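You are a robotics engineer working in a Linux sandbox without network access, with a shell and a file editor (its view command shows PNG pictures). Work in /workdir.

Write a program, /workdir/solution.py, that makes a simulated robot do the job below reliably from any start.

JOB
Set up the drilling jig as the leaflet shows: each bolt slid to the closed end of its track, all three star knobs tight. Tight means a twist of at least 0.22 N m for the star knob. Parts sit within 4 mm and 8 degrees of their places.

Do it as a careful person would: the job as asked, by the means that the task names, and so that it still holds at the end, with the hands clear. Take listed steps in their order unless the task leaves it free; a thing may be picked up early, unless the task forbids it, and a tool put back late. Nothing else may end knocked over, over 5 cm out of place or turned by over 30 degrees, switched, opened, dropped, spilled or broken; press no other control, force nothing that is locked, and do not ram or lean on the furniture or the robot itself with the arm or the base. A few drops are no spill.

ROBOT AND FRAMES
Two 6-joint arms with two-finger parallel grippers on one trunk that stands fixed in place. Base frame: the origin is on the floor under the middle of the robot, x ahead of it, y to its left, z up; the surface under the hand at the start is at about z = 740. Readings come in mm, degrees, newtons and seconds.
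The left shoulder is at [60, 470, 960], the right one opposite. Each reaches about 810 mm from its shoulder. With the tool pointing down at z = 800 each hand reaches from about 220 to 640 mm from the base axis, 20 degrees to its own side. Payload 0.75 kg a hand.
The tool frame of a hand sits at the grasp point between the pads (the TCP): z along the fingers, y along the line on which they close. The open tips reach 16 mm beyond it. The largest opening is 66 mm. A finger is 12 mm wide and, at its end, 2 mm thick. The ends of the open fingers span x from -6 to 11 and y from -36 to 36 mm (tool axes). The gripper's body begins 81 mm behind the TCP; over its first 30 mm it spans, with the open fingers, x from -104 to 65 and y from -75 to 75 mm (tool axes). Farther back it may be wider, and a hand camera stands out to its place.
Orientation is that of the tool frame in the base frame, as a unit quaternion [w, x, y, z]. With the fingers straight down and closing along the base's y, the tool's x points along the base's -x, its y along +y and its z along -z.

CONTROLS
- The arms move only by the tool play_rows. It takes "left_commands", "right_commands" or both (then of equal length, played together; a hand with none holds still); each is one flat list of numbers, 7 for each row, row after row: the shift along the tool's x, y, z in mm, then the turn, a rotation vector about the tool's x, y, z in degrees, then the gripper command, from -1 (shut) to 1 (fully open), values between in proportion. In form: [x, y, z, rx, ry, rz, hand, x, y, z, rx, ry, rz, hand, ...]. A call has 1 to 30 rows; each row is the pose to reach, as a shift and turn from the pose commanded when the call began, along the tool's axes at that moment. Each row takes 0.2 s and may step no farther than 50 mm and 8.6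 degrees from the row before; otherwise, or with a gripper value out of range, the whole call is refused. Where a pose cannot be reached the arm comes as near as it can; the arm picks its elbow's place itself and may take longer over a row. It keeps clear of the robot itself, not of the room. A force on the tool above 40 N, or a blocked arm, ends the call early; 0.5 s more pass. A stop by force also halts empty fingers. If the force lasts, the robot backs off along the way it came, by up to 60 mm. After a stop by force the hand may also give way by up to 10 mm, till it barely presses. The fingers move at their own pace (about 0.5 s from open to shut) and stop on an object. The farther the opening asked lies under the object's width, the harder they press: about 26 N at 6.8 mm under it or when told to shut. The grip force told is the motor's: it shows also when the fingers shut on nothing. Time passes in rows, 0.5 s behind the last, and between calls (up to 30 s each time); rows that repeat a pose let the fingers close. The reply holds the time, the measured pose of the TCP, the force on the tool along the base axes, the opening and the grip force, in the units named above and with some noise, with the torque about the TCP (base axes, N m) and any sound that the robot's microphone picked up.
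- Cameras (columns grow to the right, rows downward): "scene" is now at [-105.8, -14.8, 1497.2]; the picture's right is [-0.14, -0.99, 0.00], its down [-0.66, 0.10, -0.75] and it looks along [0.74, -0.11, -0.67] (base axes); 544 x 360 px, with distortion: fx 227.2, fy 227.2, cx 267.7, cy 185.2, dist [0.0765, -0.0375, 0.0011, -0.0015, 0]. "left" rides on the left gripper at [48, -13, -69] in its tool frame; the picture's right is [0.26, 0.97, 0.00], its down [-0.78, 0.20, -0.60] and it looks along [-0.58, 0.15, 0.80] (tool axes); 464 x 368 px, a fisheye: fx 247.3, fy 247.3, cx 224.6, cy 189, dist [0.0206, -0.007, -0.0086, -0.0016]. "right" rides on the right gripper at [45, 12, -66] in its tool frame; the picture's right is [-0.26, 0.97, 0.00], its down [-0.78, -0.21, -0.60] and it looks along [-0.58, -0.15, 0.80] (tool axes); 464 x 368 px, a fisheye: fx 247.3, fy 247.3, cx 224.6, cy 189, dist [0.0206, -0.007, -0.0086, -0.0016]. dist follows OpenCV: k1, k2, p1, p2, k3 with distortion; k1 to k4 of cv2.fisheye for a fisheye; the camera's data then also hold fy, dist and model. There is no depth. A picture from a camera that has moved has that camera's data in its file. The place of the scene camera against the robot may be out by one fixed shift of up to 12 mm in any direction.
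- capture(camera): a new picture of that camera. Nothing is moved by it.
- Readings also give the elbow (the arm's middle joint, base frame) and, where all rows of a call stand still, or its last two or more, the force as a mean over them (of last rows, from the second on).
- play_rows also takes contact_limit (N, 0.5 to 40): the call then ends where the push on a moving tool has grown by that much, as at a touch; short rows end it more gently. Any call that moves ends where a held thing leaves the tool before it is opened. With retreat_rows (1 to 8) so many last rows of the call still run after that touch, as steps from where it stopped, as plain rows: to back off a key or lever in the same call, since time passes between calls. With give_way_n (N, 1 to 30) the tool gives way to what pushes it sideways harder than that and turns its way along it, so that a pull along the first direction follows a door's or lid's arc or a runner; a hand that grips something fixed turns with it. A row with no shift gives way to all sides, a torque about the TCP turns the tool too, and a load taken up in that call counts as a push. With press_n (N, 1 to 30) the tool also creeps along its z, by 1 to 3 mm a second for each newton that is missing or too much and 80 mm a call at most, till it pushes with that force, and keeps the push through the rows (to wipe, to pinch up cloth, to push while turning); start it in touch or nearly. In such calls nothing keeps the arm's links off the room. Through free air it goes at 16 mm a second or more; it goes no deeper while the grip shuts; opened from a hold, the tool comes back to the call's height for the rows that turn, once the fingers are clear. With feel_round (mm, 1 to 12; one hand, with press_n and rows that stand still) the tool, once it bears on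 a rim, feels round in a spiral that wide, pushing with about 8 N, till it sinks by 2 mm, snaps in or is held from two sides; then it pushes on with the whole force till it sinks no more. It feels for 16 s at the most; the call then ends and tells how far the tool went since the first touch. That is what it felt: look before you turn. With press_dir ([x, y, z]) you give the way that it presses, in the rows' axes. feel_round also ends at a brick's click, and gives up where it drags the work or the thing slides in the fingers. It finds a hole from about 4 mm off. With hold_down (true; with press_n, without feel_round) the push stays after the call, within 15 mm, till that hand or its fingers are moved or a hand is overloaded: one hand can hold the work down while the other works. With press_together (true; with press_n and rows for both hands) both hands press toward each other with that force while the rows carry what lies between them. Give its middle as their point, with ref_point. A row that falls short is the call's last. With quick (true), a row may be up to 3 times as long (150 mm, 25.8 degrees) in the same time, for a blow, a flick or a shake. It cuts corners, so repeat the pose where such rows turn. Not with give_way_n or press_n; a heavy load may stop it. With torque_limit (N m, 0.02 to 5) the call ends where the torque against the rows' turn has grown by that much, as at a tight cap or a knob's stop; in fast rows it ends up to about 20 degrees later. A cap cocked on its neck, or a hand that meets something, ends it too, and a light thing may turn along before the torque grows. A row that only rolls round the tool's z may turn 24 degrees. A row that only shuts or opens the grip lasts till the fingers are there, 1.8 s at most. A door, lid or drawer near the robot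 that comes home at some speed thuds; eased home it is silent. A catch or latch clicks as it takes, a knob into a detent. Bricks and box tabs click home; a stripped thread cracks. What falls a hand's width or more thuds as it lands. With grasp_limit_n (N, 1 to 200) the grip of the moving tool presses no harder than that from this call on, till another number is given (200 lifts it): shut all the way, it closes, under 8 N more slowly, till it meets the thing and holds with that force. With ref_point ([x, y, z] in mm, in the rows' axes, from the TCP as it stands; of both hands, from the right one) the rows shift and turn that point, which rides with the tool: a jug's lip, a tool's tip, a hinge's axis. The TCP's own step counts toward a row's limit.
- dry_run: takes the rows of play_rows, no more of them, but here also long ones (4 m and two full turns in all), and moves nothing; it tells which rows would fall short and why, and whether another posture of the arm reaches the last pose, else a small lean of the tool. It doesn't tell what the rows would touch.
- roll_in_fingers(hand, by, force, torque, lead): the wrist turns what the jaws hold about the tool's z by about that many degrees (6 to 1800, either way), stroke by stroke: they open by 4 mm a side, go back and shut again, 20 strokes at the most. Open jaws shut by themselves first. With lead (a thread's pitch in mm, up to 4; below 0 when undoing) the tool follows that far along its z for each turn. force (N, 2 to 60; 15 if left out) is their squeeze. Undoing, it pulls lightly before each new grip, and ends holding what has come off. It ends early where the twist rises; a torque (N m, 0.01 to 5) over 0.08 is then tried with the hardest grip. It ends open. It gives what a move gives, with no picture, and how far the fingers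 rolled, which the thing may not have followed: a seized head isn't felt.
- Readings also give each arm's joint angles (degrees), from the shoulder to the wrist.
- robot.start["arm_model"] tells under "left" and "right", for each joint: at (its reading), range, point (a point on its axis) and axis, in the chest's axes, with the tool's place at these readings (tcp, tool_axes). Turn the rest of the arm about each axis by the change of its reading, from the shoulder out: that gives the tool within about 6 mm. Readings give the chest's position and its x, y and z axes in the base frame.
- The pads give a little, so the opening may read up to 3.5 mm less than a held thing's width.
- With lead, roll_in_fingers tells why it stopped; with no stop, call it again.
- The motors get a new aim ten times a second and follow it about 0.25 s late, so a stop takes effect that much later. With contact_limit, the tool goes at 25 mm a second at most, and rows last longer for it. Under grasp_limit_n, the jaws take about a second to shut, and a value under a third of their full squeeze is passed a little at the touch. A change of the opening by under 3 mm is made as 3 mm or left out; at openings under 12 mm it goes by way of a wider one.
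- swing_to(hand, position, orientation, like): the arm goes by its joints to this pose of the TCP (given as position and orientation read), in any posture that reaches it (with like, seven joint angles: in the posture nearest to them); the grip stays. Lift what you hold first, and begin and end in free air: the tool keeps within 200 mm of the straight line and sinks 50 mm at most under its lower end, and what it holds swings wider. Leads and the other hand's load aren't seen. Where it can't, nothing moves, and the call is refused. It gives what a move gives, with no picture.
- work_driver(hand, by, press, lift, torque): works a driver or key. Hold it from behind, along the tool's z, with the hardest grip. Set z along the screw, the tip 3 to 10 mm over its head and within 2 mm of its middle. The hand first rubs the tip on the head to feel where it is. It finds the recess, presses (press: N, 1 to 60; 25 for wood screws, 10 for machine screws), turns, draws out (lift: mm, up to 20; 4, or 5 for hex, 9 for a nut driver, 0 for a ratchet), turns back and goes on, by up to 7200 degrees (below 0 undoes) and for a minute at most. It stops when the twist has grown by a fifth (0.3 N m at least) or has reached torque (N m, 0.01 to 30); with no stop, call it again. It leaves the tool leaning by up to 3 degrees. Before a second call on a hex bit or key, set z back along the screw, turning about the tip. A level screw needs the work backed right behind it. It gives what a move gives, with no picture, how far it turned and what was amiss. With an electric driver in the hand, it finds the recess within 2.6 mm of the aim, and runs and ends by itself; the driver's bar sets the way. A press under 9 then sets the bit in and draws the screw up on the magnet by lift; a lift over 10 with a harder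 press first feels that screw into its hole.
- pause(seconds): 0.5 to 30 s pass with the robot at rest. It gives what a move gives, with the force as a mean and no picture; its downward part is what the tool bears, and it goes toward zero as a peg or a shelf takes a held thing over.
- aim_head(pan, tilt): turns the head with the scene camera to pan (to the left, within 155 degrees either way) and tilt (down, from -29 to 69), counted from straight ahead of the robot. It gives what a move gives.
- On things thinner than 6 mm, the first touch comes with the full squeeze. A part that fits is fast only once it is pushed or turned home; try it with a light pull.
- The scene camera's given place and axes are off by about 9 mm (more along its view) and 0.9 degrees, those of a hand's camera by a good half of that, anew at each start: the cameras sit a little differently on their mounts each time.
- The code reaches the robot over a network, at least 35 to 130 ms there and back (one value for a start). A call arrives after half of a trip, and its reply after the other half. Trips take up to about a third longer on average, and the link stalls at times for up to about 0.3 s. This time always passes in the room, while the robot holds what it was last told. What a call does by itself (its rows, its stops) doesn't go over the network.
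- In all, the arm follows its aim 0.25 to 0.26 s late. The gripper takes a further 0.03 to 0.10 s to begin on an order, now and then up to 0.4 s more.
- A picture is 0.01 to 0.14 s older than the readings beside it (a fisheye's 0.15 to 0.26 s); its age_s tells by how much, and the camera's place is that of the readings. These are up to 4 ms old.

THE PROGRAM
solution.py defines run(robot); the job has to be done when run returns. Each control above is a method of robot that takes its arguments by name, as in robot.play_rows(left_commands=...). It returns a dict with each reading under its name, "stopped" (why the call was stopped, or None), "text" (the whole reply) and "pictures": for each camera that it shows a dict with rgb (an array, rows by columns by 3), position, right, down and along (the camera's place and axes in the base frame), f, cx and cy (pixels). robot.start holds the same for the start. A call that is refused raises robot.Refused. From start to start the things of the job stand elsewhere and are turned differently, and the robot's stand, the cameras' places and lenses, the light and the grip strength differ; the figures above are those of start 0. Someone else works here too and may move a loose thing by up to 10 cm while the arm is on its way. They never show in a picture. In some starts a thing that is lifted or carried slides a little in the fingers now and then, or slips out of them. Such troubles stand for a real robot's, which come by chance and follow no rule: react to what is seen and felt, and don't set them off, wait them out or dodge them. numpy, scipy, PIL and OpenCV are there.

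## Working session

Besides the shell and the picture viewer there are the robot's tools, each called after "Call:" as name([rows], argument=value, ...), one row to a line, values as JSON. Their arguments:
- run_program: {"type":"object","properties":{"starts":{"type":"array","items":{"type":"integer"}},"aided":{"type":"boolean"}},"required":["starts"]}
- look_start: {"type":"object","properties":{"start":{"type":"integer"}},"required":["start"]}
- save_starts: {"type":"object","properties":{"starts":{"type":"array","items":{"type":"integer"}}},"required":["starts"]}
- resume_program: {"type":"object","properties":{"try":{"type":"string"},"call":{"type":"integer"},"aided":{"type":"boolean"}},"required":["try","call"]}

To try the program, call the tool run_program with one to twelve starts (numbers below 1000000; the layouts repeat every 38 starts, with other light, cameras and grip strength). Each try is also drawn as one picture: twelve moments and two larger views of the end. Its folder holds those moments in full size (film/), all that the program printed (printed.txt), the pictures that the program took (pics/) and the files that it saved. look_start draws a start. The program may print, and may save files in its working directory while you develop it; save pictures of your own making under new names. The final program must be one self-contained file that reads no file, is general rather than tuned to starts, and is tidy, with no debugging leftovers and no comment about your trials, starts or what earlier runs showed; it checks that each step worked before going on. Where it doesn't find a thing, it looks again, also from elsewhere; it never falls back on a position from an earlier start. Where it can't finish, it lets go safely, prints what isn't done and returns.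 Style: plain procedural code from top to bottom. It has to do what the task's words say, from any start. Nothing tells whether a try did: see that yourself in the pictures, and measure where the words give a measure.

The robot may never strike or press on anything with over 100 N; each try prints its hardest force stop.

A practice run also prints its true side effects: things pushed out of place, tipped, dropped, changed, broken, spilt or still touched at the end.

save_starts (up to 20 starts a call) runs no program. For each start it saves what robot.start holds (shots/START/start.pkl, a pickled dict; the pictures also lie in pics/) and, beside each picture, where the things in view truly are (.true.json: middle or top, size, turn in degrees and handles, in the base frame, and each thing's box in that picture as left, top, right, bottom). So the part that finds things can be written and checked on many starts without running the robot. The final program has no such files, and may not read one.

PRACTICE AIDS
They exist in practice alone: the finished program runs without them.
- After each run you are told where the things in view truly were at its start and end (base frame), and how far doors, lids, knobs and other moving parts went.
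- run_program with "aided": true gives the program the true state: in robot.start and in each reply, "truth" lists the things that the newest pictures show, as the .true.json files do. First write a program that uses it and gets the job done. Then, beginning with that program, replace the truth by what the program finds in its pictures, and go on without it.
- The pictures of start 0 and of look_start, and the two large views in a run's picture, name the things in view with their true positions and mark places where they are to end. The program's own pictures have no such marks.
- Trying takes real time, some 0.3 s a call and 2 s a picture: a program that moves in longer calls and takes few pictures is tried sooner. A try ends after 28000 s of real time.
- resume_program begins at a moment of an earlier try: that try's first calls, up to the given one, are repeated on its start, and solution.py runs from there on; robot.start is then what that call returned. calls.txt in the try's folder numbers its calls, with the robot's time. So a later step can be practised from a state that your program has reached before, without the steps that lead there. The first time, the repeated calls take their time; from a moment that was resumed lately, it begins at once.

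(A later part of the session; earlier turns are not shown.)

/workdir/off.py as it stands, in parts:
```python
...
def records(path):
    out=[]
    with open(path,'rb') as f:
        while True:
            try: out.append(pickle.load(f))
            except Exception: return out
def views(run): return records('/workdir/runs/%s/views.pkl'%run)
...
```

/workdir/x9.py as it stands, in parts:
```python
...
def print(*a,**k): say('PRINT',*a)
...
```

```bash
cd /workdir; cat src/j_fitting.py devtail.py x8.py x9.py
```

```text
# ---------------------------------------------------------------- fitting the parts

BOLT_Y, THIRD_BOLT_X = TRACK_END - 10.5, FENCE_END + 10.5
SEATS = {'fence': shift(0, BOLT_Y - FENCE_HOLE, BASE_TOP)}
SEATS['stop'] = SEATS['fence'] @ shift(THIRD_BOLT_X, FENCE_TRACK, FENCE_TOP)
PECKS = [(0, 0, 0), (0, 0, 0), (1.6, 0, 0), (-1.6, 0, 0), (0, 1.6, 0), (0, -1.6, 0), (0, 0, 0.9), (0, 0, -0.9)]
WIGGLE = np.r_[np.c_[circle(3, 8), np.tile([1, 1, -1, -1], 2)], np.zeros((1, 3))]


def see_jig(cell, view):
    """The pose of the base as one close view has it, and as the fence and the stop imply it once they are on."""
    jig = {'base': see_base(cell, view)}
    for kind, spread in (('fence', [2, 2, 0.8, 0.3, 0.3, 1]), ('stop', [3, 1, 0.8, 0.5, 0.5, 2])):
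        for part in others(cell):
            if part['kind'] == kind and part['state'] == 'fitted':
                pose = jig['base'] @ inv(cell['base']) @ part['pose']
                fit = refine([view], KINDS[kind], pose, spread, (10, 7, 5, 3, 2, 2), screens=screens_of(cell, part))
                pose = fit['pose'] if fit['match'] > 0.3 else pose
                x, y, *_, yaw = gap(jig['base'], pose)
                part['pose'] = cell['base'] @ flat(x, y, yaw, SEATS[kind][2, 3])
                jig[kind] = pose @ inv(SEATS[kind])
                say('  ', kind, gap(jig['base'] @ SEATS[kind], pose), fit['match']); overlay(view, kind, pose)
    return jig


def best_way(cell, arm, step):
    """The way of a step, with the held part turned to the twin that suits the arm and its camera best."""
    ways = step['way'] @ KINDS[step['kind']]['twins'][:, None]
    tools = cell['base'] @ ways @ arm['grip']
    cost = tool_costs(arm, tools, arm['span'] + 8, terrain(height_map(cell, others(cell)))).max(1)
    if not np.isfinite(cost.min()):
        raise Trouble(f"{step['name']} cannot be fitted as it is held")
    return ways[(cost + 2 * looking_away(ways[:, 0] @ arm['grip'])).argmin()]


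def sight(cell, arm, step):
    """Look at the held part and the jig together; return the jig's pose as what bears the part implies it."""
    view = snap(arm)
    see_load(arm, view)
    return see_jig(cell, view)[step['on']]


def sink(arm, goal, point, height):
    """Lower the held part to a height over the goal, with a wiggle where it is held up; tell whether it got there."""
    wiggles = 0
    for _ in range(14):
        off = offset(tool(arm), goal, point)
        say('  sink', off, pressing(arm, point))
        if off[2] < height:
            return True
        if pressing(arm, point) < 3.5:
            trim(arm, goal, point, int(height < 0 < off[2]))
            ease(arm, -2.5 * UP)
        elif wiggles < 2:
            swivel(arm, point, WIGGLE)
            wiggles += 1
        else:
            break
    return False


def thread_on(cell, arm, step):
    """Lower the held part until it has passed the rim of its pocket or the tip of its bolt; return the tool's pose at the seat."""
    seat = best_way(cell, arm, step)[-1]
    go(cell, arm, cell['base'] @ shift(z=step['rim'] + 22) @ seat @ arm['grip'], rest=2)
    jig, middle = sight(cell, arm, step), spot(seat, *step['point'])
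    for x, y, yaw in PECKS:
        rim = shift(*middle + 0.5 * step['toward']) @ flat(x, y, yaw, step['rim']) @ shift(*-middle) @ seat
        poise(arm, jig @ shift(z=4.5) @ rim @ arm['grip'], spot(inv(arm['grip']), *step['point']))
        jig = sight(cell, arm, step)
        goal, point = jig @ rim @ arm['grip'], spot(inv(arm['grip']), *step['point'])
        say(' hover', x, y, yaw, offset(tool(arm), goal, point))
        if norm(offset(tool(arm), goal, point)[:2]) < 3.5:
            trim(arm, goal, point)
            if sink(arm, goal, point, -4.5):
                return jig @ shift(*1.5 * step['toward']) @ seat @ arm['grip'], point
        ease(arm, (8 + pressing(arm, point)) * UP)
    raise Trouble(f"{step['name']} does not go on")


def lay_in(cell, arm, step):
    """Lower the insert into its pocket, or the fence or the stop over the bolts."""
    goal, point = thread_on(cell, arm, step)
    for height in (12, 0):
        if offset(aimed(arm), goal, point)[2] > height:
            trim(arm, goal, point, 1)
            ease(arm, (height - 1.5 - offset(aimed(arm), goal, point)[2]) * UP)
    if not sink(arm, goal, point, 2.2):
        raise Trouble(f"{step['name']} sticks on its way down")
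    step['part'] = arm['load']
    let_go(arm, arm['span'] + 10, 'fitted')
    step['part']['pose'] = nearest_twin(step['kind'], cell['base'] @ step['way'][-1], step['part']['pose'])


def see_fitted(cell, view, part, guesses, spread):
    """Find a fitted part among some guessed poses."""
    screens = screens_of(cell, part) + [planes @ inv(cell['base']) for planes in BASE['solids'] if part['kind'] == 'bolt']
    fit = search([view], KINDS[part['kind']], guesses, np.zeros((1, 3)), 1.2, spread, min(len(guesses), 4), (8, 6, 4, 3, 2, 2), screens)
    overlay(view, part['kind'], fit['pose'])
    return fit


def give_up_on(cell, step, fit, reason):
    """Take a part that is not in its place for a loose or a lost one, so that the step is begun anew."""
    if fit['match'] > 0.5:
        step['part'].update(pose=fit['pose'], state='loose')
    else:
        lose(cell, step['part'])
    step['part'] = None
    raise Trouble(f"{step['name']} {reason}")


def check_seat(cell, step):
    """See that a part lies flat on its seat."""
    view = look_at(cell, centre(step['part']), 190)[1]
    seat = see_jig(cell, view)[step['on']] @ step['way'][-1]
    fit = see_fitted(cell, view, step['part'], [seat], [3, 3, 3, 3, 3, 3])
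    off = gap(seat, fit['pose'])
    say(' seat', off, fit['match'])
    if fit['match'] < 0.25 or abs(off[2]) > 3.5 or norm(off[3:5]) > 5 or norm(off[:2]) > 9:
        give_up_on(cell, step, fit, 'does not lie on its seat')


# ---------------------------------------------------------------- the bolts

PUSH_OPENING = 36.0
PUSHES = np.array([shift(0, -4, TRACK_DEPTH + 5 + abs(pitch) / 12) @ turn('z', yaw) @ turn('x', lean) @ turn('y', pitch)
                   @ turn('z', 90 - 90 * s) @ DOWN @ shift(-PAD_X, s * PUSH_OPENING / 2, -16)
                   for yaw in span(20, 10) for lean in (2, 10, 20) for pitch in span(36, 12) for s in (-1, 1)])


def enter_track(cell, arm, step):
    """Put the bolt's head into the mouth of a track, until it can stand there by itself.

    Its nose is set lightly against the track's end, a little too high, and slides down until it slips in.
    """
    mouth = best_way(cell, arm, step)[0]

    def at(depth, height):
        return jig @ shift(*depth * step['toward'] + height * UP) @ mouth @ arm['grip']

    jig = cell['base']
    go(cell, arm, at(-10, 22), rest=2)
    jig = sight(cell, arm, step)
    for lowest in (-0.8, -2, 0.5, -0.8, -3, 0.5):
        along = jig[:3, :3] @ step['toward']
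        poise(arm, at(-7, lowest + 6), spot(inv(arm['grip'])))
        jig = sight(cell, arm, step)
        point = spot(inv(arm['grip']))
        for depth in (-1.5, 4.5):
            off = offset(tool(arm), at(depth, lowest + 5), point)
            ease(arm, -(off[:3] @ along) * along - max(off[2], 0) * UP)
            say('  near', gap(at(0, 0) @ inv(arm['grip']), tool(arm) @ inv(arm['grip'])))
            trim(arm, shift(*(offset(tool(arm), at(0, 0), point)[:3] @ along) * along) @ at(0, 0), point, 2 * (depth < 0))
        for _ in range(7):
            if offset(tool(arm), at(0, lowest), point)[2] < 0 or pressing(arm, point) > 3.2:
                break
            ease(arm, 0.5 * along - 1.5 * UP)
            say('  enter', gap(at(0, 0) @ inv(arm['grip']), tool(arm) @ inv(arm['grip'])), pressing(arm, point))
        ease(arm, 3 * along + (max(pressing(arm, point), 0) + 0.3) * UP)
        ease(arm, (1 - offset(aimed(arm), at(16, 0), point)[:3] @ along) * along, rest=2)
        view = snap(arm)
        jig = see_jig(cell, view)[step['on']]
        off = offset(view['tool'], at(0, 0), point)[:3]
        say(' entered', gap(at(0, 0) @ inv(arm['grip']), view['tool'] @ inv(arm['grip'])))
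        if off @ along > 11 and abs(off[2]) < 3.5:
            step['part'] = arm['load']
            let_go(arm, 24, 'fitted')
            step['part']['pose'] = cell['base'] @ shift(*(off @ along) * step['toward']) @ mouth
            return
        ease(arm, -24 * along, step=4)
    raise Trouble(f"{step['name']} does not enter its track")


def track_to_go(cell, view, step, reach):
    """How far a bolt in its track is seen to be from the closed end; return that and the jig's pose."""
    jig, seat = see_jig(cell, view)[step['on']], step['way'][-1]
    guess = spot(inv(cell['base'] @ seat) @ step['part']['pose'])[1]
    for reach in (reach, 200):
        places = np.unique(np.clip(guess + span(reach, 1), spot(inv(seat) @ step['way'][0])[1], 2))
        fit = see_fitted(cell, view, step['part'], [jig @ seat @ shift(y=y) for y in places], [0.7, 3, 0.7, 2, 1, 1])
        say(' in track', gap(jig @ seat, fit['pose']), fit['match'])
        if fit['match'] > 0.27:
            y = spot(inv(jig @ seat) @ fit['pose'])[1]
            step['part']['pose'] = cell['base'] @ seat @ shift(y=y)
            return -y, jig
    give_up_on(cell, step, fit, 'is not in its track')


def push_home(cell, step):
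    """Push a bolt along its track, low on its shank and with the inside of one finger, so that it cannot bind."""
    seat, bolt = step['way'][-1], step['part']
    left = norm(spot(bolt['pose']) - spot(cell['base'] @ seat))
    tools = np.array([seat @ shift(y=-y) for y in np.linspace(left + 8, 0, 5)])[:, None] @ PUSHES
    land = terrain(height_map(cell, others(cell, bolt)))
    costs = np.array([tool_costs(cell[side], cell['base'] @ tools, PUSH_OPENING, land).max(0) for side in SIDES])
    costs += looking_away(tools).max(0) + 2 * PUSHES[:, 0, 1] ** 2
    costs += [[0.5 * (norm(spot(tool(cell[side])) - spot(bolt['pose'])) > 150)] for side in SIDES]
    a, k = np.unravel_index(costs.argmin(), costs.shape)
    say('push', a, costs.min(), 180 - tilt(PUSHES[k]))
    if not np.isfinite(costs[a, k]):
        raise Trouble(f"{step['name']} cannot be reached")
    arm = cell[list(SIDES)[a]]

    def at(to_go, height=0):
        return jig @ seat @ shift(0, -to_go, height) @ PUSHES[k]

    jig, arm['opening'] = cell['base'], PUSH_OPENING
    go(cell, arm, at(left + 10, 38), rest=2)
    left, jig = track_to_go(cell, snap(arm), step, 12)
    for _ in range(4):
        if left < 1.5:
            return
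        glide(arm, at(left + 9, 36), step=10)
        poise(arm, at(left + 9, 0.5), (0, 0, 16))
        for to_go in np.linspace(left, 4, 2 + int(left / 45)):
            glide(arm, at(to_go), step=7, rest=1)
        jig = see_jig(cell, snap(arm))[step['on']]
        for to_go in (0, -2, -3):
            trim(arm, at(to_go), (0, 0, 16), 1)
        glide(arm, at(8, 2), step=8)
        glide(arm, at(8, 34), step=10, rest=2)
        bolt['pose'] = cell['base'] @ seat
        left, jig = track_to_go(cell, snap(arm), step, 40)
    if left > 2.5:
        raise Trouble(f"{step['name']} does not reach the end of its track")


# ---------------------------------------------------------------- the knobs

ROLL_LIMIT, TWIST, KNOB_OPENING = 166.0, 0.33, 56.0
KNOB_HOLD = shift(z=KNOB_HEIGHT + 1) @ DOWN


def start_knob(cell, arm, step):
    """Set a knob on its bolt and, pressing lightly, turn it as far as the wrist goes, so that the thread takes."""
    goal, point = thread_on(cell, arm, step)
    ease(arm, -np.clip(offset(aimed(arm), goal, point)[2] - 4.5, 0, 4) * UP)
    say(' pressing', offset(tool(arm), goal, point), pressing(arm, point), arm['q'][5])
    roll(arm, ROLL_LIMIT)
    step['part'] = arm['load']
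    step['part'].update(pose=tool(arm) @ inv(arm['grip']), state='fitted')
    arm['load'] = None
    set_fingers(arm, KNOB_OPENING)


def see_knob(cell, arm, step):
    """Look at a knob on its bolt, with the camera toward the jig; return its seat and how it stands off that."""
    turns = np.arange(-ROLL_LIMIT, ROLL_LIMIT, 10)
    tools = inv(cell['base']) @ tool(arm) @ np.array([turn('z', angle - arm['q'][5]) for angle in turns])
    roll(arm, turns[(turns / 1000 - tools[:, :2, 0] @ unit(tools[0, :2, 3])).argmin()])
    view, knob = snap(arm), step['part']
    jig = see_jig(cell, view)
    seat = jig[step['on']] @ step['way'][-1]
    guesses = [seat @ shift(z=z) @ turn('z', yaw) for z in (0, 3.5, 7) for yaw in range(0, 60, 6)]
    fit = see_fitted(cell, view, knob, guesses, belief(seat, (0, 0, 30), [2, 2, 3, 1.5, 1.5, 8]))
    off = gap(seat, fit['pose'])
    say(' knob', off, fit['match'], gap(jig[step['track']] @ step['way'][-1], fit['pose'])[:2])
    if fit['match'] < 0.3 or norm(off[:2]) > 6 or off[2] > 11:
        give_up_on(cell, step, fit, 'is not on its bolt')
    knob['pose'] = fit['pose']
    return jig[step['track']] @ step['way'][-1], off[2]


def tighten(cell, step):
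    """Turn a knob stroke by stroke until it is tight, drawing its bolt toward the closed end all the while."""
    knob, seat = step['part'], cell['base'] @ step['way'][-1]
    arm = min((cell[side] for side in SIDES), key=lambda arm: norm(spot(tool(arm)) - spot(seat)))
    if norm(spot(tool(arm)) - spot(seat @ KNOB_HOLD)) > 20:
        holds = seat @ KINDS['knob']['twins'] @ KNOB_HOLD
        arm = min((cell[side] for side in SIDES), key=lambda arm: strain(arm, holds).min())
        if not np.isfinite(strain(arm, holds).min()):
            raise Trouble(f"{step['name']} cannot be reached")
        arm['opening'] = KNOB_OPENING
        go(cell, arm, shift(z=25) @ holds[strain(arm, holds).argmin()], rest=2)
    tight, idle, loosened = False, [], 0
    for _ in range(20):
        seat, height = see_knob(cell, arm, step)
        toward = cell['base'][:3, :3] @ step['toward']
        to_go = (spot(seat) - spot(knob['pose'])) @ toward
        if tight and height < 3 and to_go < 2.2 + 0.6 * loosened:
            let_go(arm, KNOB_OPENING)
            return
        axis = spot(knob['pose'], z=30) + np.clip(to_go + 0.7, 0.7, 3.5) * toward
        holds = flat(*axis[:2], heading(knob['pose']), seat[2, 3] + 1) @ KINDS['knob']['twins'] @ KNOB_HOLD
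        angles = joints_for(arm, holds)[:, 5]
        first = (np.where(np.abs(angles) < ROLL_LIMIT, angles if tight else -angles, -999)).argmax()
        idle.append(abs(roll(arm, angles[first])))
        if norm(offset(tool(arm), holds[first], (0, 0, 8)) * [1, 1, 1, 2, 2, 0]) > 4:
            glide(arm, holds[first], step=6, rest=1)
        trim(arm, holds[first], (0, 0, 8), 2)
        say('  hold', offset(tool(arm), holds[first], (0, 0, 8)), 'to go', to_go, 'idle', idle[-1])
        set_fingers(arm, 0)
        if arm['width'] < 30:
            raise Trouble(f"{step['name']} is not between the fingers")
        if tight:
            roll(arm, angles[first] - 150)
            tight, loosened = False, loosened + 1
        else:
            twist = roll(arm, ROLL_LIMIT - 25, torque_limit=0.18) - np.median(idle)
            say('  stroke', arm['q'][5], twist, arm['width'])
            for _ in range(7 * bool(arm['reply']['stopped'])):
                twist = roll(arm, min(arm['aim'][5] + 6, ROLL_LIMIT + 4), rest=2) - np.median(idle)
                say('  twist', arm['q'][5], twist, arm['width'])
                if not 0.1 < twist < TWIST + 0.05:
                    break
            tight = twist > TWIST
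        set_fingers(arm, KNOB_OPENING)
    raise Trouble(f"{step['name']} does not get tight")




# ================= development hooks
import pickle, os, sys, time, json, traceback
np.set_printoptions(precision=1, suppress=True, linewidth=200)
DEV = {'n': 0, 'views': None, 'truth': {}, 'log': None, 't0': time.process_time(), 'clock': 0, 'cell': None}
def say(*a):
    with open('notes.txt', 'a') as f: f.write(' '.join(['[%d %.0fs]' % (DEV['n'], DEV['clock'])] + [str(round(float(x), 2) if isinstance(x, (float, np.floating)) else x) for x in a]) + '\n')
class Logged:
    def __init__(s, robot):
        s.r = robot; s.start = robot.start; s.Refused = robot.Refused
        DEV['log'] = open('log.pkl', 'wb'); DEV['views'] = open('views.pkl', 'wb'); DEV['last'] = robot.start
        DEV['truth'] = robot.start.get('truth')
    def __getattr__(s, name):
        def call(**k):
            DEV['n'] += 1
            r = getattr(s.r, name)(**k)
            if r.get('truth') is not None and name == 'capture': DEV['truth'] = r['truth']
            DEV['clock'] = r.get('clock', DEV['clock'])
            pickle.dump((DEV['n'], name, k, {a: b for a, b in r.items() if a != 'pictures'}), DEV['log']); DEV['log'].flush()
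            if r.get('stopped') or r.get('heard'): say('  <%s>' % name, (r.get('stopped') or '').split(';')[0], r.get('heard') or '')
            return r
        return call
def keep_view(view, **more):
    v = {k: x for k, x in view.items() if k not in ('slopes', 'tone', 'free')}
    view['n'] = DEV['n']; v.update(more, n=DEV['n'], truth=DEV['truth'], tag=DEV.get('tag'))
    pickle.dump(v, DEV['views']); DEV['views'].flush()
    return view
_snap, _look_over = snap, look_over
def snap(arm): return keep_view(_snap(arm), side=arm['side'], mount=arm['mount'], width=arm['width'], errors=arm['errors'])
def look_over(cell): return keep_view(_look_over(cell), side='scene')
def strip(cell):
    robot = cell.pop('robot'); keep = {s: (cell[s].pop('robot'), cell[s].pop('reply')) for s in SIDES}
    steps = cell['steps']; cell['steps'] = [(t['part'], t['done']) for t in steps]
    data = pickle.dumps((DEV['n'], cell)); cell['steps'] = steps
    cell['robot'] = robot
    for s in SIDES: cell[s]['robot'], cell[s]['reply'] = keep[s]
    return data
def checkpoint(cell, name):
    open('ck_%s.pkl' % name, 'wb').write(strip(cell)); say('checkpoint', name, 'cpu %.0f' % (time.process_time() - DEV['t0']))
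def restore(robot, path):
    DEV['n'], cell = pickle.load(open('/workdir/runs/' + path, 'rb')); cell['robot'] = robot
    for side in SIDES: cell[side].update(robot=robot, reply=robot.start)
    steps = steps_of_leaflet()
    for t, (part, done) in zip(steps, cell['steps']): t.update(part=part, done=done)
    cell['steps'] = steps
    return cell
def overlay(view, kind, pose):
    with open('fits.pkl', 'ab') as f: pickle.dump((view['n'], kind, pose), f)
def spy(name, after=None, before=None):
    inner = globals()[name]
    def outer(*a, **k):
        memo = before(*a, **k) if before else None
        r = inner(*a, **k)
        if after: after(r, memo, *a, **k)
        return r
    globals()[name] = outer
def true_of(name, near):
    c = [t for t in DEV['truth'] or [] if t['name'] == name]
    return min(c, key=lambda t: norm(np.array(t['centre']) - near)) if c else None
NAMES = {'bolt': 'track bolt', 'knob': 'star knob', 'stop': 'fence stop', 'insert': 'backing insert', 'fence': 'jig fence'}
def _refine_spy(r, m, *a, **k): DEV['fit'] = r
spy('refine', _refine_spy)
def _b(r, m, cell, view): say(' base', gap(m, r), 'm', DEV['fit']['match']); overlay(view, 'base', r)
spy('see_base', _b, lambda cell, view: cell['base'])
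def _l(r, m, cell, view, part): say(' loose', part['kind'], r, centre(part), 'moved', gap(m, part['pose']), 'm', part['match'], 'tilt', tilt(part['pose'])); overlay(view, part['kind'], part['pose'])
spy('see_loose', _l, lambda cell, view, part: part['pose'])
def _h(r, m, arm, view): say(' load', arm['load']['kind'], 'w', arm['width'], 'moved', gap(m, arm['grip']), 'm', DEV['fit']['match']); overlay(view, arm['load']['kind'], arm['load']['pose'])
spy('see_load', _h, lambda arm, view: arm['grip'])
def _t0(cell, move):
    t = move['part']['pose'] @ KINDS[move['part']['kind']]['twins'][move['twin']] @ KINDS[move['part']['kind']]['grips'][move['grip']]
    say('take', move['part']['kind'], move['arm']['side'], 'cost', move['cost'], 'grip', move['grip'], 'lean', 180 - tilt(t), 'to', None if move['stage'] is None else (spot(move['stage']), round(float(tilt(move['stage'])))))
spy('take', lambda r, m, cell, move: say(' took', r, 'w', move['arm']['width']), _t0)
spy('drag_base', lambda r, m, cell, t: say(' dragged to', spot(cell['base']), heading(cell['base'])), lambda cell, t: say('drag', spot(cell['base']), heading(cell['base']), '->', spot(t), heading(t)))
spy('better_place', lambda r, m, *a: say('place cost', r[1], 'staying', r[2]))
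spy('gather', lambda r, m, cell, views: say('parts', ' '.join('%s %.2f' % (p['kind'][:2], p['match']) for p in cell['parts'])))
def rel_truth(cell):
    b=true_of('jig base',spot(cell['base']))
    if not b: return
    for flip in (0,180):
        B=flat(*b['centre'][:2],b['yaw']+flip)
        if abs(wrap(heading(B)-heading(cell['base'])))<90: break
    say('   true',*['%s %s %d %d;'%(t['name'].split()[1],np.round(p).astype(int),round(wrap(t['yaw']-heading(B))),t['tilt']) for t in DEV['truth'] for p in [spot(inv(B),*t['centre'])] if t['name'] in NAMES.values() and abs(p[0])<170 and abs(p[1])<130])
def _d0(cell,step): checkpoint(cell,'%d'%DEV['n']); say('STEP',step['name'])
spy('do_step',lambda r,m,cell,step: rel_truth(cell),_d0)
def _f(r,m,cell,step): checkpoint(cell,'%d'%DEV['n'])
spy('fetch',_f)
_print=print
def print(*a,**k):
    _print(*a,**k)
    if not k: say('PRINT',*a)
_work=work
def work(cell,steps):
    cell['steps']=steps
    try: _work(cell,steps)
    except Exception: say('CRASH',traceback.format_exc())
    say('cpu',time.process_time()-DEV['t0'])
_run=run
def run(robot): _run(Logged(robot))
_print=print
def print(*a,**k): say('PRINT',*a)
rng=np.random.default_rng()
def trial_enter(cell, arm, step):
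    mouth = best_way(cell, arm, step)[0]
    def at(depth, height=0):
        return jig @ shift(*depth * step['toward'] + height * UP) @ mouth @ arm['grip']
    def where(pose=None):
        off=offset(tool(arm) if pose is None else pose, at(0), point)[:3]
        return np.array([off@np.cross(along,UP), off@along, off[2]])
    jig = cell['base']
    go(cell, arm, at(-8, 22), rest=2)
    jig = sight(cell, arm, step)
    hs=list(rng.permutation([-1.5,-0.5,0.5,1.5,2.5,3.5,4.5]))+[1.5,3,0,1.5]
    for k,height in enumerate(hs):
        along = jig[:3, :3] @ step['toward']
        poise(arm, at(-4, height + 5), spot(inv(arm['grip'])))
        jig = sight(cell, arm, step); point = spot(inv(arm['grip']))
        log=[where()]
        trim(arm, at(-1), point)
        lower(arm, at(0), point, height)
        trim(arm, at(-1), point, 1)
        log.append(where())
        swivel(arm, point, [np.r_[along[:2]*d,0] for d in (3,5.5,7.5)])
        log.append(where())
        for _ in range(9):
            if where()[1]>5.2 or where()[2]<-2.5: break
            ease(arm, -0.9*UP); log.append(where())
        ease(arm, (17 - where(aimed(arm))[1]) * along - 0.5*UP, rest=2)
        view = snap(arm); before=cell['base']
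        jig = see_jig(cell, view)[step['on']]
        end=where(view['tool']); ok=end[1]>11 and abs(end[2])<3.5
        out=unit((spot(tool(arm))-shoulder(arm['side']))*[1,1,0])
        say('TRIAL',json.dumps({'h':float(height),'ok':bool(ok),'log':np.round(log,1).tolist(),'end':end.round(1).tolist(),'pushed':round(float(norm(gap(before,cell['base'])[:2])),1),
           'lean':round(float(180-tilt(tool(arm)))),'leanfw':round(float(np.degrees(tool(arm)[:3,2]@along))),'out':round(float(out@along),1),'elbow':round(float(arm['q'][2])),'side':arm['side'],'step':step['name']}))
        if ok and k>=6:
            step['part'] = arm['load']
            let_go(arm, 24, 'fitted')
            step['part']['pose'] = cell['base'] @ shift(*end[1] * step['toward']) @ mouth
            return
        ease(arm, -(8+where(aimed(arm))[1]) * along, step=4)
    raise Trouble('no entry')
def work(cell,steps):
    cell['steps']=steps
    try:
        get_bearings(cell); take_stock(cell); arrange_base(cell,steps); checkpoint(cell,'%d'%DEV['n'])
        for k in (1,2):
            step=steps[k]; say('STEP',step['name'])
            arrange_base(cell,steps[k:])
            trial_enter(cell,fetch(cell,step),step)
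            try: push_home(cell,step)
            except Trouble as t: say('TROUBLE',t)
    except Exception: say('CRASH',traceback.format_exc())
    say('cpu',time.process_time()-DEV['t0'])
_run=run
def run(robot): _run(Logged(robot))
```

```bash
cd /workdir; ls runs/029_start1; cat runs/029_start1/notes.txt | head -30; cat runs/029_start1/calls.txt | cut -c1-200 | head -40; cat t22.py; cat v.py; cat n.sh; cat k.sh; cat t26.py t27.py
```

```text
calls.txt
film
film.png
log.pkl
notes.txt
pics
printed.txt
solution.py
views.pkl
[22 52s] CRASH Traceback (most recent call last):
  File "solution.py", line 2063, in work
    get_bearings(cell); take_stock(cell); arrange_base(cell,steps); checkpoint(cell,'%d'%DEV['n'])
    ~~~~~~~~~~~~^^^^^^
  File "solution.py", line 1869, in get_bearings
    calibrate(cell, cell[side], 4)
    ~~~~~~~~~^^^^^^^^^^^^^^^^^^^^^
  File "solution.py", line 912, in calibrate
    raise Trouble('the base was not recognised')
<run_path>.Trouble: the base was not recognised

[22 52s] cpu 2.76
1 2.6 s play_rows
2 2.7 s capture
3 5.2 s play_rows
4 5.4 s capture
5 6.7 s aim_head
6 6.9 s capture
7 11.9 s play_rows
8 12.1 s capture
9 17.4 s play_rows
10 17.5 s capture
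11 21.3 s play_rows
12 21.4 s capture
13 28.2 s play_rows
14 30.9 s play_rows
15 31.0 s capture
16 37.8 s play_rows
17 40.4 s play_rows
18 40.5 s capture
19 45.2 s play_rows
20 45.3 s capture
21 51.7 s play_rows
22 51.8 s capture
from off import *
import sys
L=records(f'runs/{sys.argv[1]}/log.pkl'); a,b=int(sys.argv[2]),int(sys.argv[3]); s=sys.argv[4]
for n,name,k,r in L:
    if a<=n<=b and name!='capture':
        rows=np.reshape(k.get(s+'_commands',np.zeros(7)),(-1,7))
        print(n,name,len(rows),rows[-1],'->',r[s+'_position'],r[s+'_joint angles'],r[s+'_width'],r[s+'_ft_force'],r[s+'_ft_torque'],r['stopped'])
from off import *
# v.py run n,n,n [scale half] : crops round the tool tip with fits
run=sys.argv[1]; ns=[int(x) for x in sys.argv[2].split(',')]
scale=float(sys.argv[3]) if len(sys.argv)>3 else 1; half=int(sys.argv[4]) if len(sys.argv)>4 else 0
nofit=len(sys.argv)>5 and sys.argv[5]=='n'; cols=int(sys.argv[6]) if len(sys.argv)>6 else 3
V={v['n']:v for v in views(run)}; F=records(f'runs/{run}/fits.pkl'); ims=[]
for n in ns:
    v=ready(V[n]); m=[] if nofit else [(BASE if k=='base' else KINDS[k],T) for a,k,T in F if a==n]
    ims.append(draw(v,m,scale,spot(v['tool'],0,0,30) if half else None,half))
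save('tmp/a.png',tile(ims,min(cols,len(ims))))
#!/bin/bash
# n.sh run from-pattern [lines]
awk -v p="$2" '$0~p{f=1} f' runs/$1/notes.txt | grep -v 'checkpoint\|^ *File\|^ *~\|^ *\^' | cut -c1-${4:-150} | sed -E 's/ +/ /g; s/\[ /[/g; s/ \]/]/g; s/\.([] ])/\1/g; s/^\[([0-9]+) [0-9]+s\]/\1/' | head -n ${3:-90}
#!/bin/bash
grep -v '^left_\|^right_\|^chest\|^head pan\|<play_rows> None\|true [bjt]\|checkpoint' runs/$1/notes.txt | sed -E 's/ +/ /g; s/\[ /[/g; s/ \]/]/g; s/\.([] ])/\1/g; s/ None$//' | tail -n ${2:-100} | cut -c1-170
import glob,json,sys
for p in sorted(glob.glob('runs/%s_*/notes.txt'%sys.argv[1])):
    print(p.split('/')[1]); last=None
    for l in open(p):
        if 'TRIAL' in l:
            t=json.loads(l[l.index('{'):]); key=(t['step'])
            if key!=last: print('  ',t['step'],t['side'],'lean',t['lean'],'fw',t['leanfw'],'out',t['out'],'elbow',t['elbow']); last=key
            L=t['log']
            print('   ',l[1:l.index(' ')],'h',t['h'],'OK' if t['ok'] else '--','z0 %.0f'%L[0][2],' '.join('%.1f/%.1f'%(a[1],a[2]) for a in L[1:]),'=>',t['end'],t['pushed'])
        elif 'Trouble' in l or 'TROUBLE' in l or 'Error' in l: print('  ',l.strip()[:150])
from off import *
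def tb(v,name,near):
    c=[t for t in v['truth'] or [] if t['name']==name]
    return min(c,key=lambda t:norm(np.array(t['centre'])-near)) if c else None
for p in sorted(glob.glob('runs/%s_*/fits.pkl'%sys.argv[1])):
    run=p.split('/')[1]; V={v['n']:v for v in views(run)}; F=records(p); by={}
    for n,k,T in F: by.setdefault(n,{})[k]=T
    out=[]
    for n,f in by.items():
        if 'base' in f and 'bolt' in f and V[n]['width']<10:
            v=V[n]; b=tb(v,'jig base',spot(f['base'])); t=tb(v,'track bolt',spot(f['bolt']))
            if not b or not t: continue
            B=min((flat(*b['centre'][:2],b['yaw']+a,b['centre'][2]-13) for a in (0,180)),key=lambda B:abs(wrap(heading(B)-heading(f['base']))))
            tr=spot(inv(B),*t['centre']); es=spot(inv(f['base'])@f['bolt'],z=20)
            d=inv(f['base'])@v['tool']
            out.append((n,*(es-tr),wrap(heading(f['bolt'])-heading(f['base'])-(t['yaw']-heading(B)),180),t['tilt'],np.degrees(np.arctan2(-d[0,0],-d[1,0]))))
    print(run)
    for o in out[::2]: print('   %d err %.1f %.1f %.1f yaw %.0f tilt %.0f look %.0f'%o)
```

```bash
cd /workdir; cat off.py; python - <<'E'
from off import *
L=records('runs/029_start1/log.pkl')
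for n,name,k,r in L:
    if name=='play_rows':
        s='left' if 'left_commands' in k else 'right'
        print(n,s,len(k[s+'_commands'])//7,r[s+'_position'],r[s+'_joint angles'],r[s+'_ft_force'],r['stopped'])
for v in views('029_start1'):
    print(v['n'],v['side'],[ (t['centre'],t['yaw']) for t in v['truth'] if t['name']=='jig base'])
E
```

```text
from lib import *
import pickle,sys,time,glob,json
np.set_printoptions(precision=1,suppress=True,linewidth=200)
def records(path):
    out=[]
    with open(path,'rb') as f:
        while True:
            try: out.append(pickle.load(f))
            except Exception: return out
def views(run): return records('/workdir/runs/%s/views.pkl'%run)
def ready(v):
    w=dict(v); w.update(develop(v,v['eye']))
    if v.get('mount') is not None: mask_fingers(w,v['mount'],v['width'])
    return w
def save(n,im): cv2.imwrite(n,np.ascontiguousarray(im[...,::-1]))
def draw(v,mts=(),scale=1.,around=None,half=60,mask=False):
    im=v['rgb'].copy()
    if mask: im[v['free']<.5]=im[v['free']<.5]//2+np.uint8([0,0,100])
    im=cv2.resize(im,None,fx=scale,fy=scale,interpolation=cv2.INTER_CUBIC)
    for m,T in mts:
        at=showing(v,m,T)[0]
        for u in pixels(v,apply(T,at)) if len(at) else []:
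            x,y=np.round((u+.5)*scale-.5).astype(int)
            if 0<=x<im.shape[1]-1 and 0<=y<im.shape[0]-1: im[y:y+1+(scale>2),x:x+1+(scale>2)]=(0,255,0) if scale>1.2 else (255,0,255)
    if around is not None:
        u=(pixels(v,np.array([around],float))[0]*scale).astype(int); h=int(half*scale)
        im=cv2.getRectSubPix(im,(2*h,2*h),(float(u[0]),float(u[1])))
    im=np.ascontiguousarray(im[::-1,::-1] if v['model']=='fisheye' else im)
    cv2.putText(im,str(v.get('n','')),(2,12),0,.45,(0,255,0))
    return im
def tile(ims,cols):
    h=max(i.shape[0] for i in ims); w=max(i.shape[1] for i in ims)
    W=np.zeros((h*((len(ims)+cols-1)//cols),w*cols,3),np.uint8)
    for k,i in enumerate(ims): W[k//cols*h:k//cols*h+i.shape[0],k%cols*w:k%cols*w+i.shape[1]]=i
    return W
def rectify(v,o,eu,ev,ur,vr,res,step=0):
    U,V=np.meshgrid(np.arange(ur[0],ur[1],res),np.arange(vr[1],vr[0],-res))
    uv=pixels(v,np.array(o)+U[...,None]*np.array(eu)+V[...,None]*np.array(ev)).astype(np.float32)
    im=cv2.remap(v['rgb'],uv,None,cv2.INTER_CUBIC); g=im.copy()
    if step:
        for u in np.arange(np.ceil(ur[0]/step)*step,ur[1],step):
            x=int(round((u-ur[0])/res)); cv2.line(g,(x,0),(x,im.shape[0]),(0,0,255),1); cv2.putText(im,'%g'%u,(x+2,10),0,.35,(0,255,0))
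        for w in np.arange(np.ceil(vr[0]/step)*step,vr[1],step):
            y=int(round((vr[1]-w)/res)); cv2.line(g,(0,y),(im.shape[1],y),(0,0,255),1); cv2.putText(im,'%g'%w,(0,y-2),0,.35,(0,255,0))
    return cv2.addWeighted(g,.25,im,.75,0)
def truth(s):
    seen={}
    for c in ('scene','left','right'):
        for t in json.load(open(f'/workdir/shots/{s%38}/pics/000_{c}.true.json'))['things']: seen[(t['name'],tuple(t['centre']))]=t
    return list(seen.values())
1 left 10 [329.5, 467.7, 960.0] [0.1, -13.4, 0.0, 124.1, 0.5, 69.2, 0.0] [6.9, -1.1, 0.3] None
3 right 9 [329.0, -472.9, 962.1] [-0.3, -13.6, 0.0, 123.9, -0.4, 69.7, -0.3] [7.0, -1.0, 1.5] None
7 left 19 [476.1, 110.5, 893.7] [42.1, 33.7, 0.0, 73.7, -4.1, 59.0, -1.5] [-7.8, 8.3, -0.2] None
9 left 21 [472.1, 190.7, 845.9] [24.6, 23.8, 0.0, 114.8, 86.9, 24.4, -111.3] [1.4, -1.5, 3.1] None
11 left 13 [535.7, 221.1, 841.7] [12.3, 40.6, 0.0, 84.0, 56.1, 59.0, -109.1] [-2.7, 0.9, 3.0] None
13 left 30 [550.4, 185.5, 888.8] [19.7, 30.7, 0.0, 91.0, 56.2, 38.0, 82.2] [9.9, -2.6, -4.2] None
14 left 10 [551.9, 179.0, 892.2] [21.6, 29.4, 0.0, 92.9, 56.8, 32.3, 129.0] [6.8, -2.2, -3.4] None
16 left 30 [438.0, 157.8, 874.0] [48.6, 23.1, 0.0, 100.2, -34.6, 43.0, 29.8] [0.9, -0.6, 2.6] None
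17 left 10 [435.9, 131.3, 855.7] [55.2, 27.6, 0.0, 103.8, -63.3, 40.4, 13.6] [1.9, -2.1, 3.4] None
19 left 19 [479.4, 66.6, 897.5] [57.5, 50.8, 0.0, 50.9, -43.9, 81.0, -84.5] [-8.4, 14.4, 1.0] None
21 left 28 [481.7, 171.5, 874.7] [29.3, 24.0, 0.0, 98.9, 28.9, 34.1, -50.5] [8.6, -4.4, -2.5] None
2 left [([555.0, 80.0, 753.0], -90.0)]
4 right [([555.0, 80.0, 753.0], -90.0)]
6 scene [([555.0, 80.0, 753.0], -90.0)]
8 left [([555.0, 80.0, 753.0], -90.0)]
10 left [([555.0, 80.0, 753.0], -90.0)]
12 left [([555.0, 80.0, 753.0], -90.0)]
15 left [([468.0, 110.0, 753.0], -88.0)]
18 left [([468.0, 110.0, 753.0], -88.0)]
20 left [([468.0, 110.0, 753.0], -88.0)]
22 left [([468.0, 110.0, 753.0], -88.0)]
```

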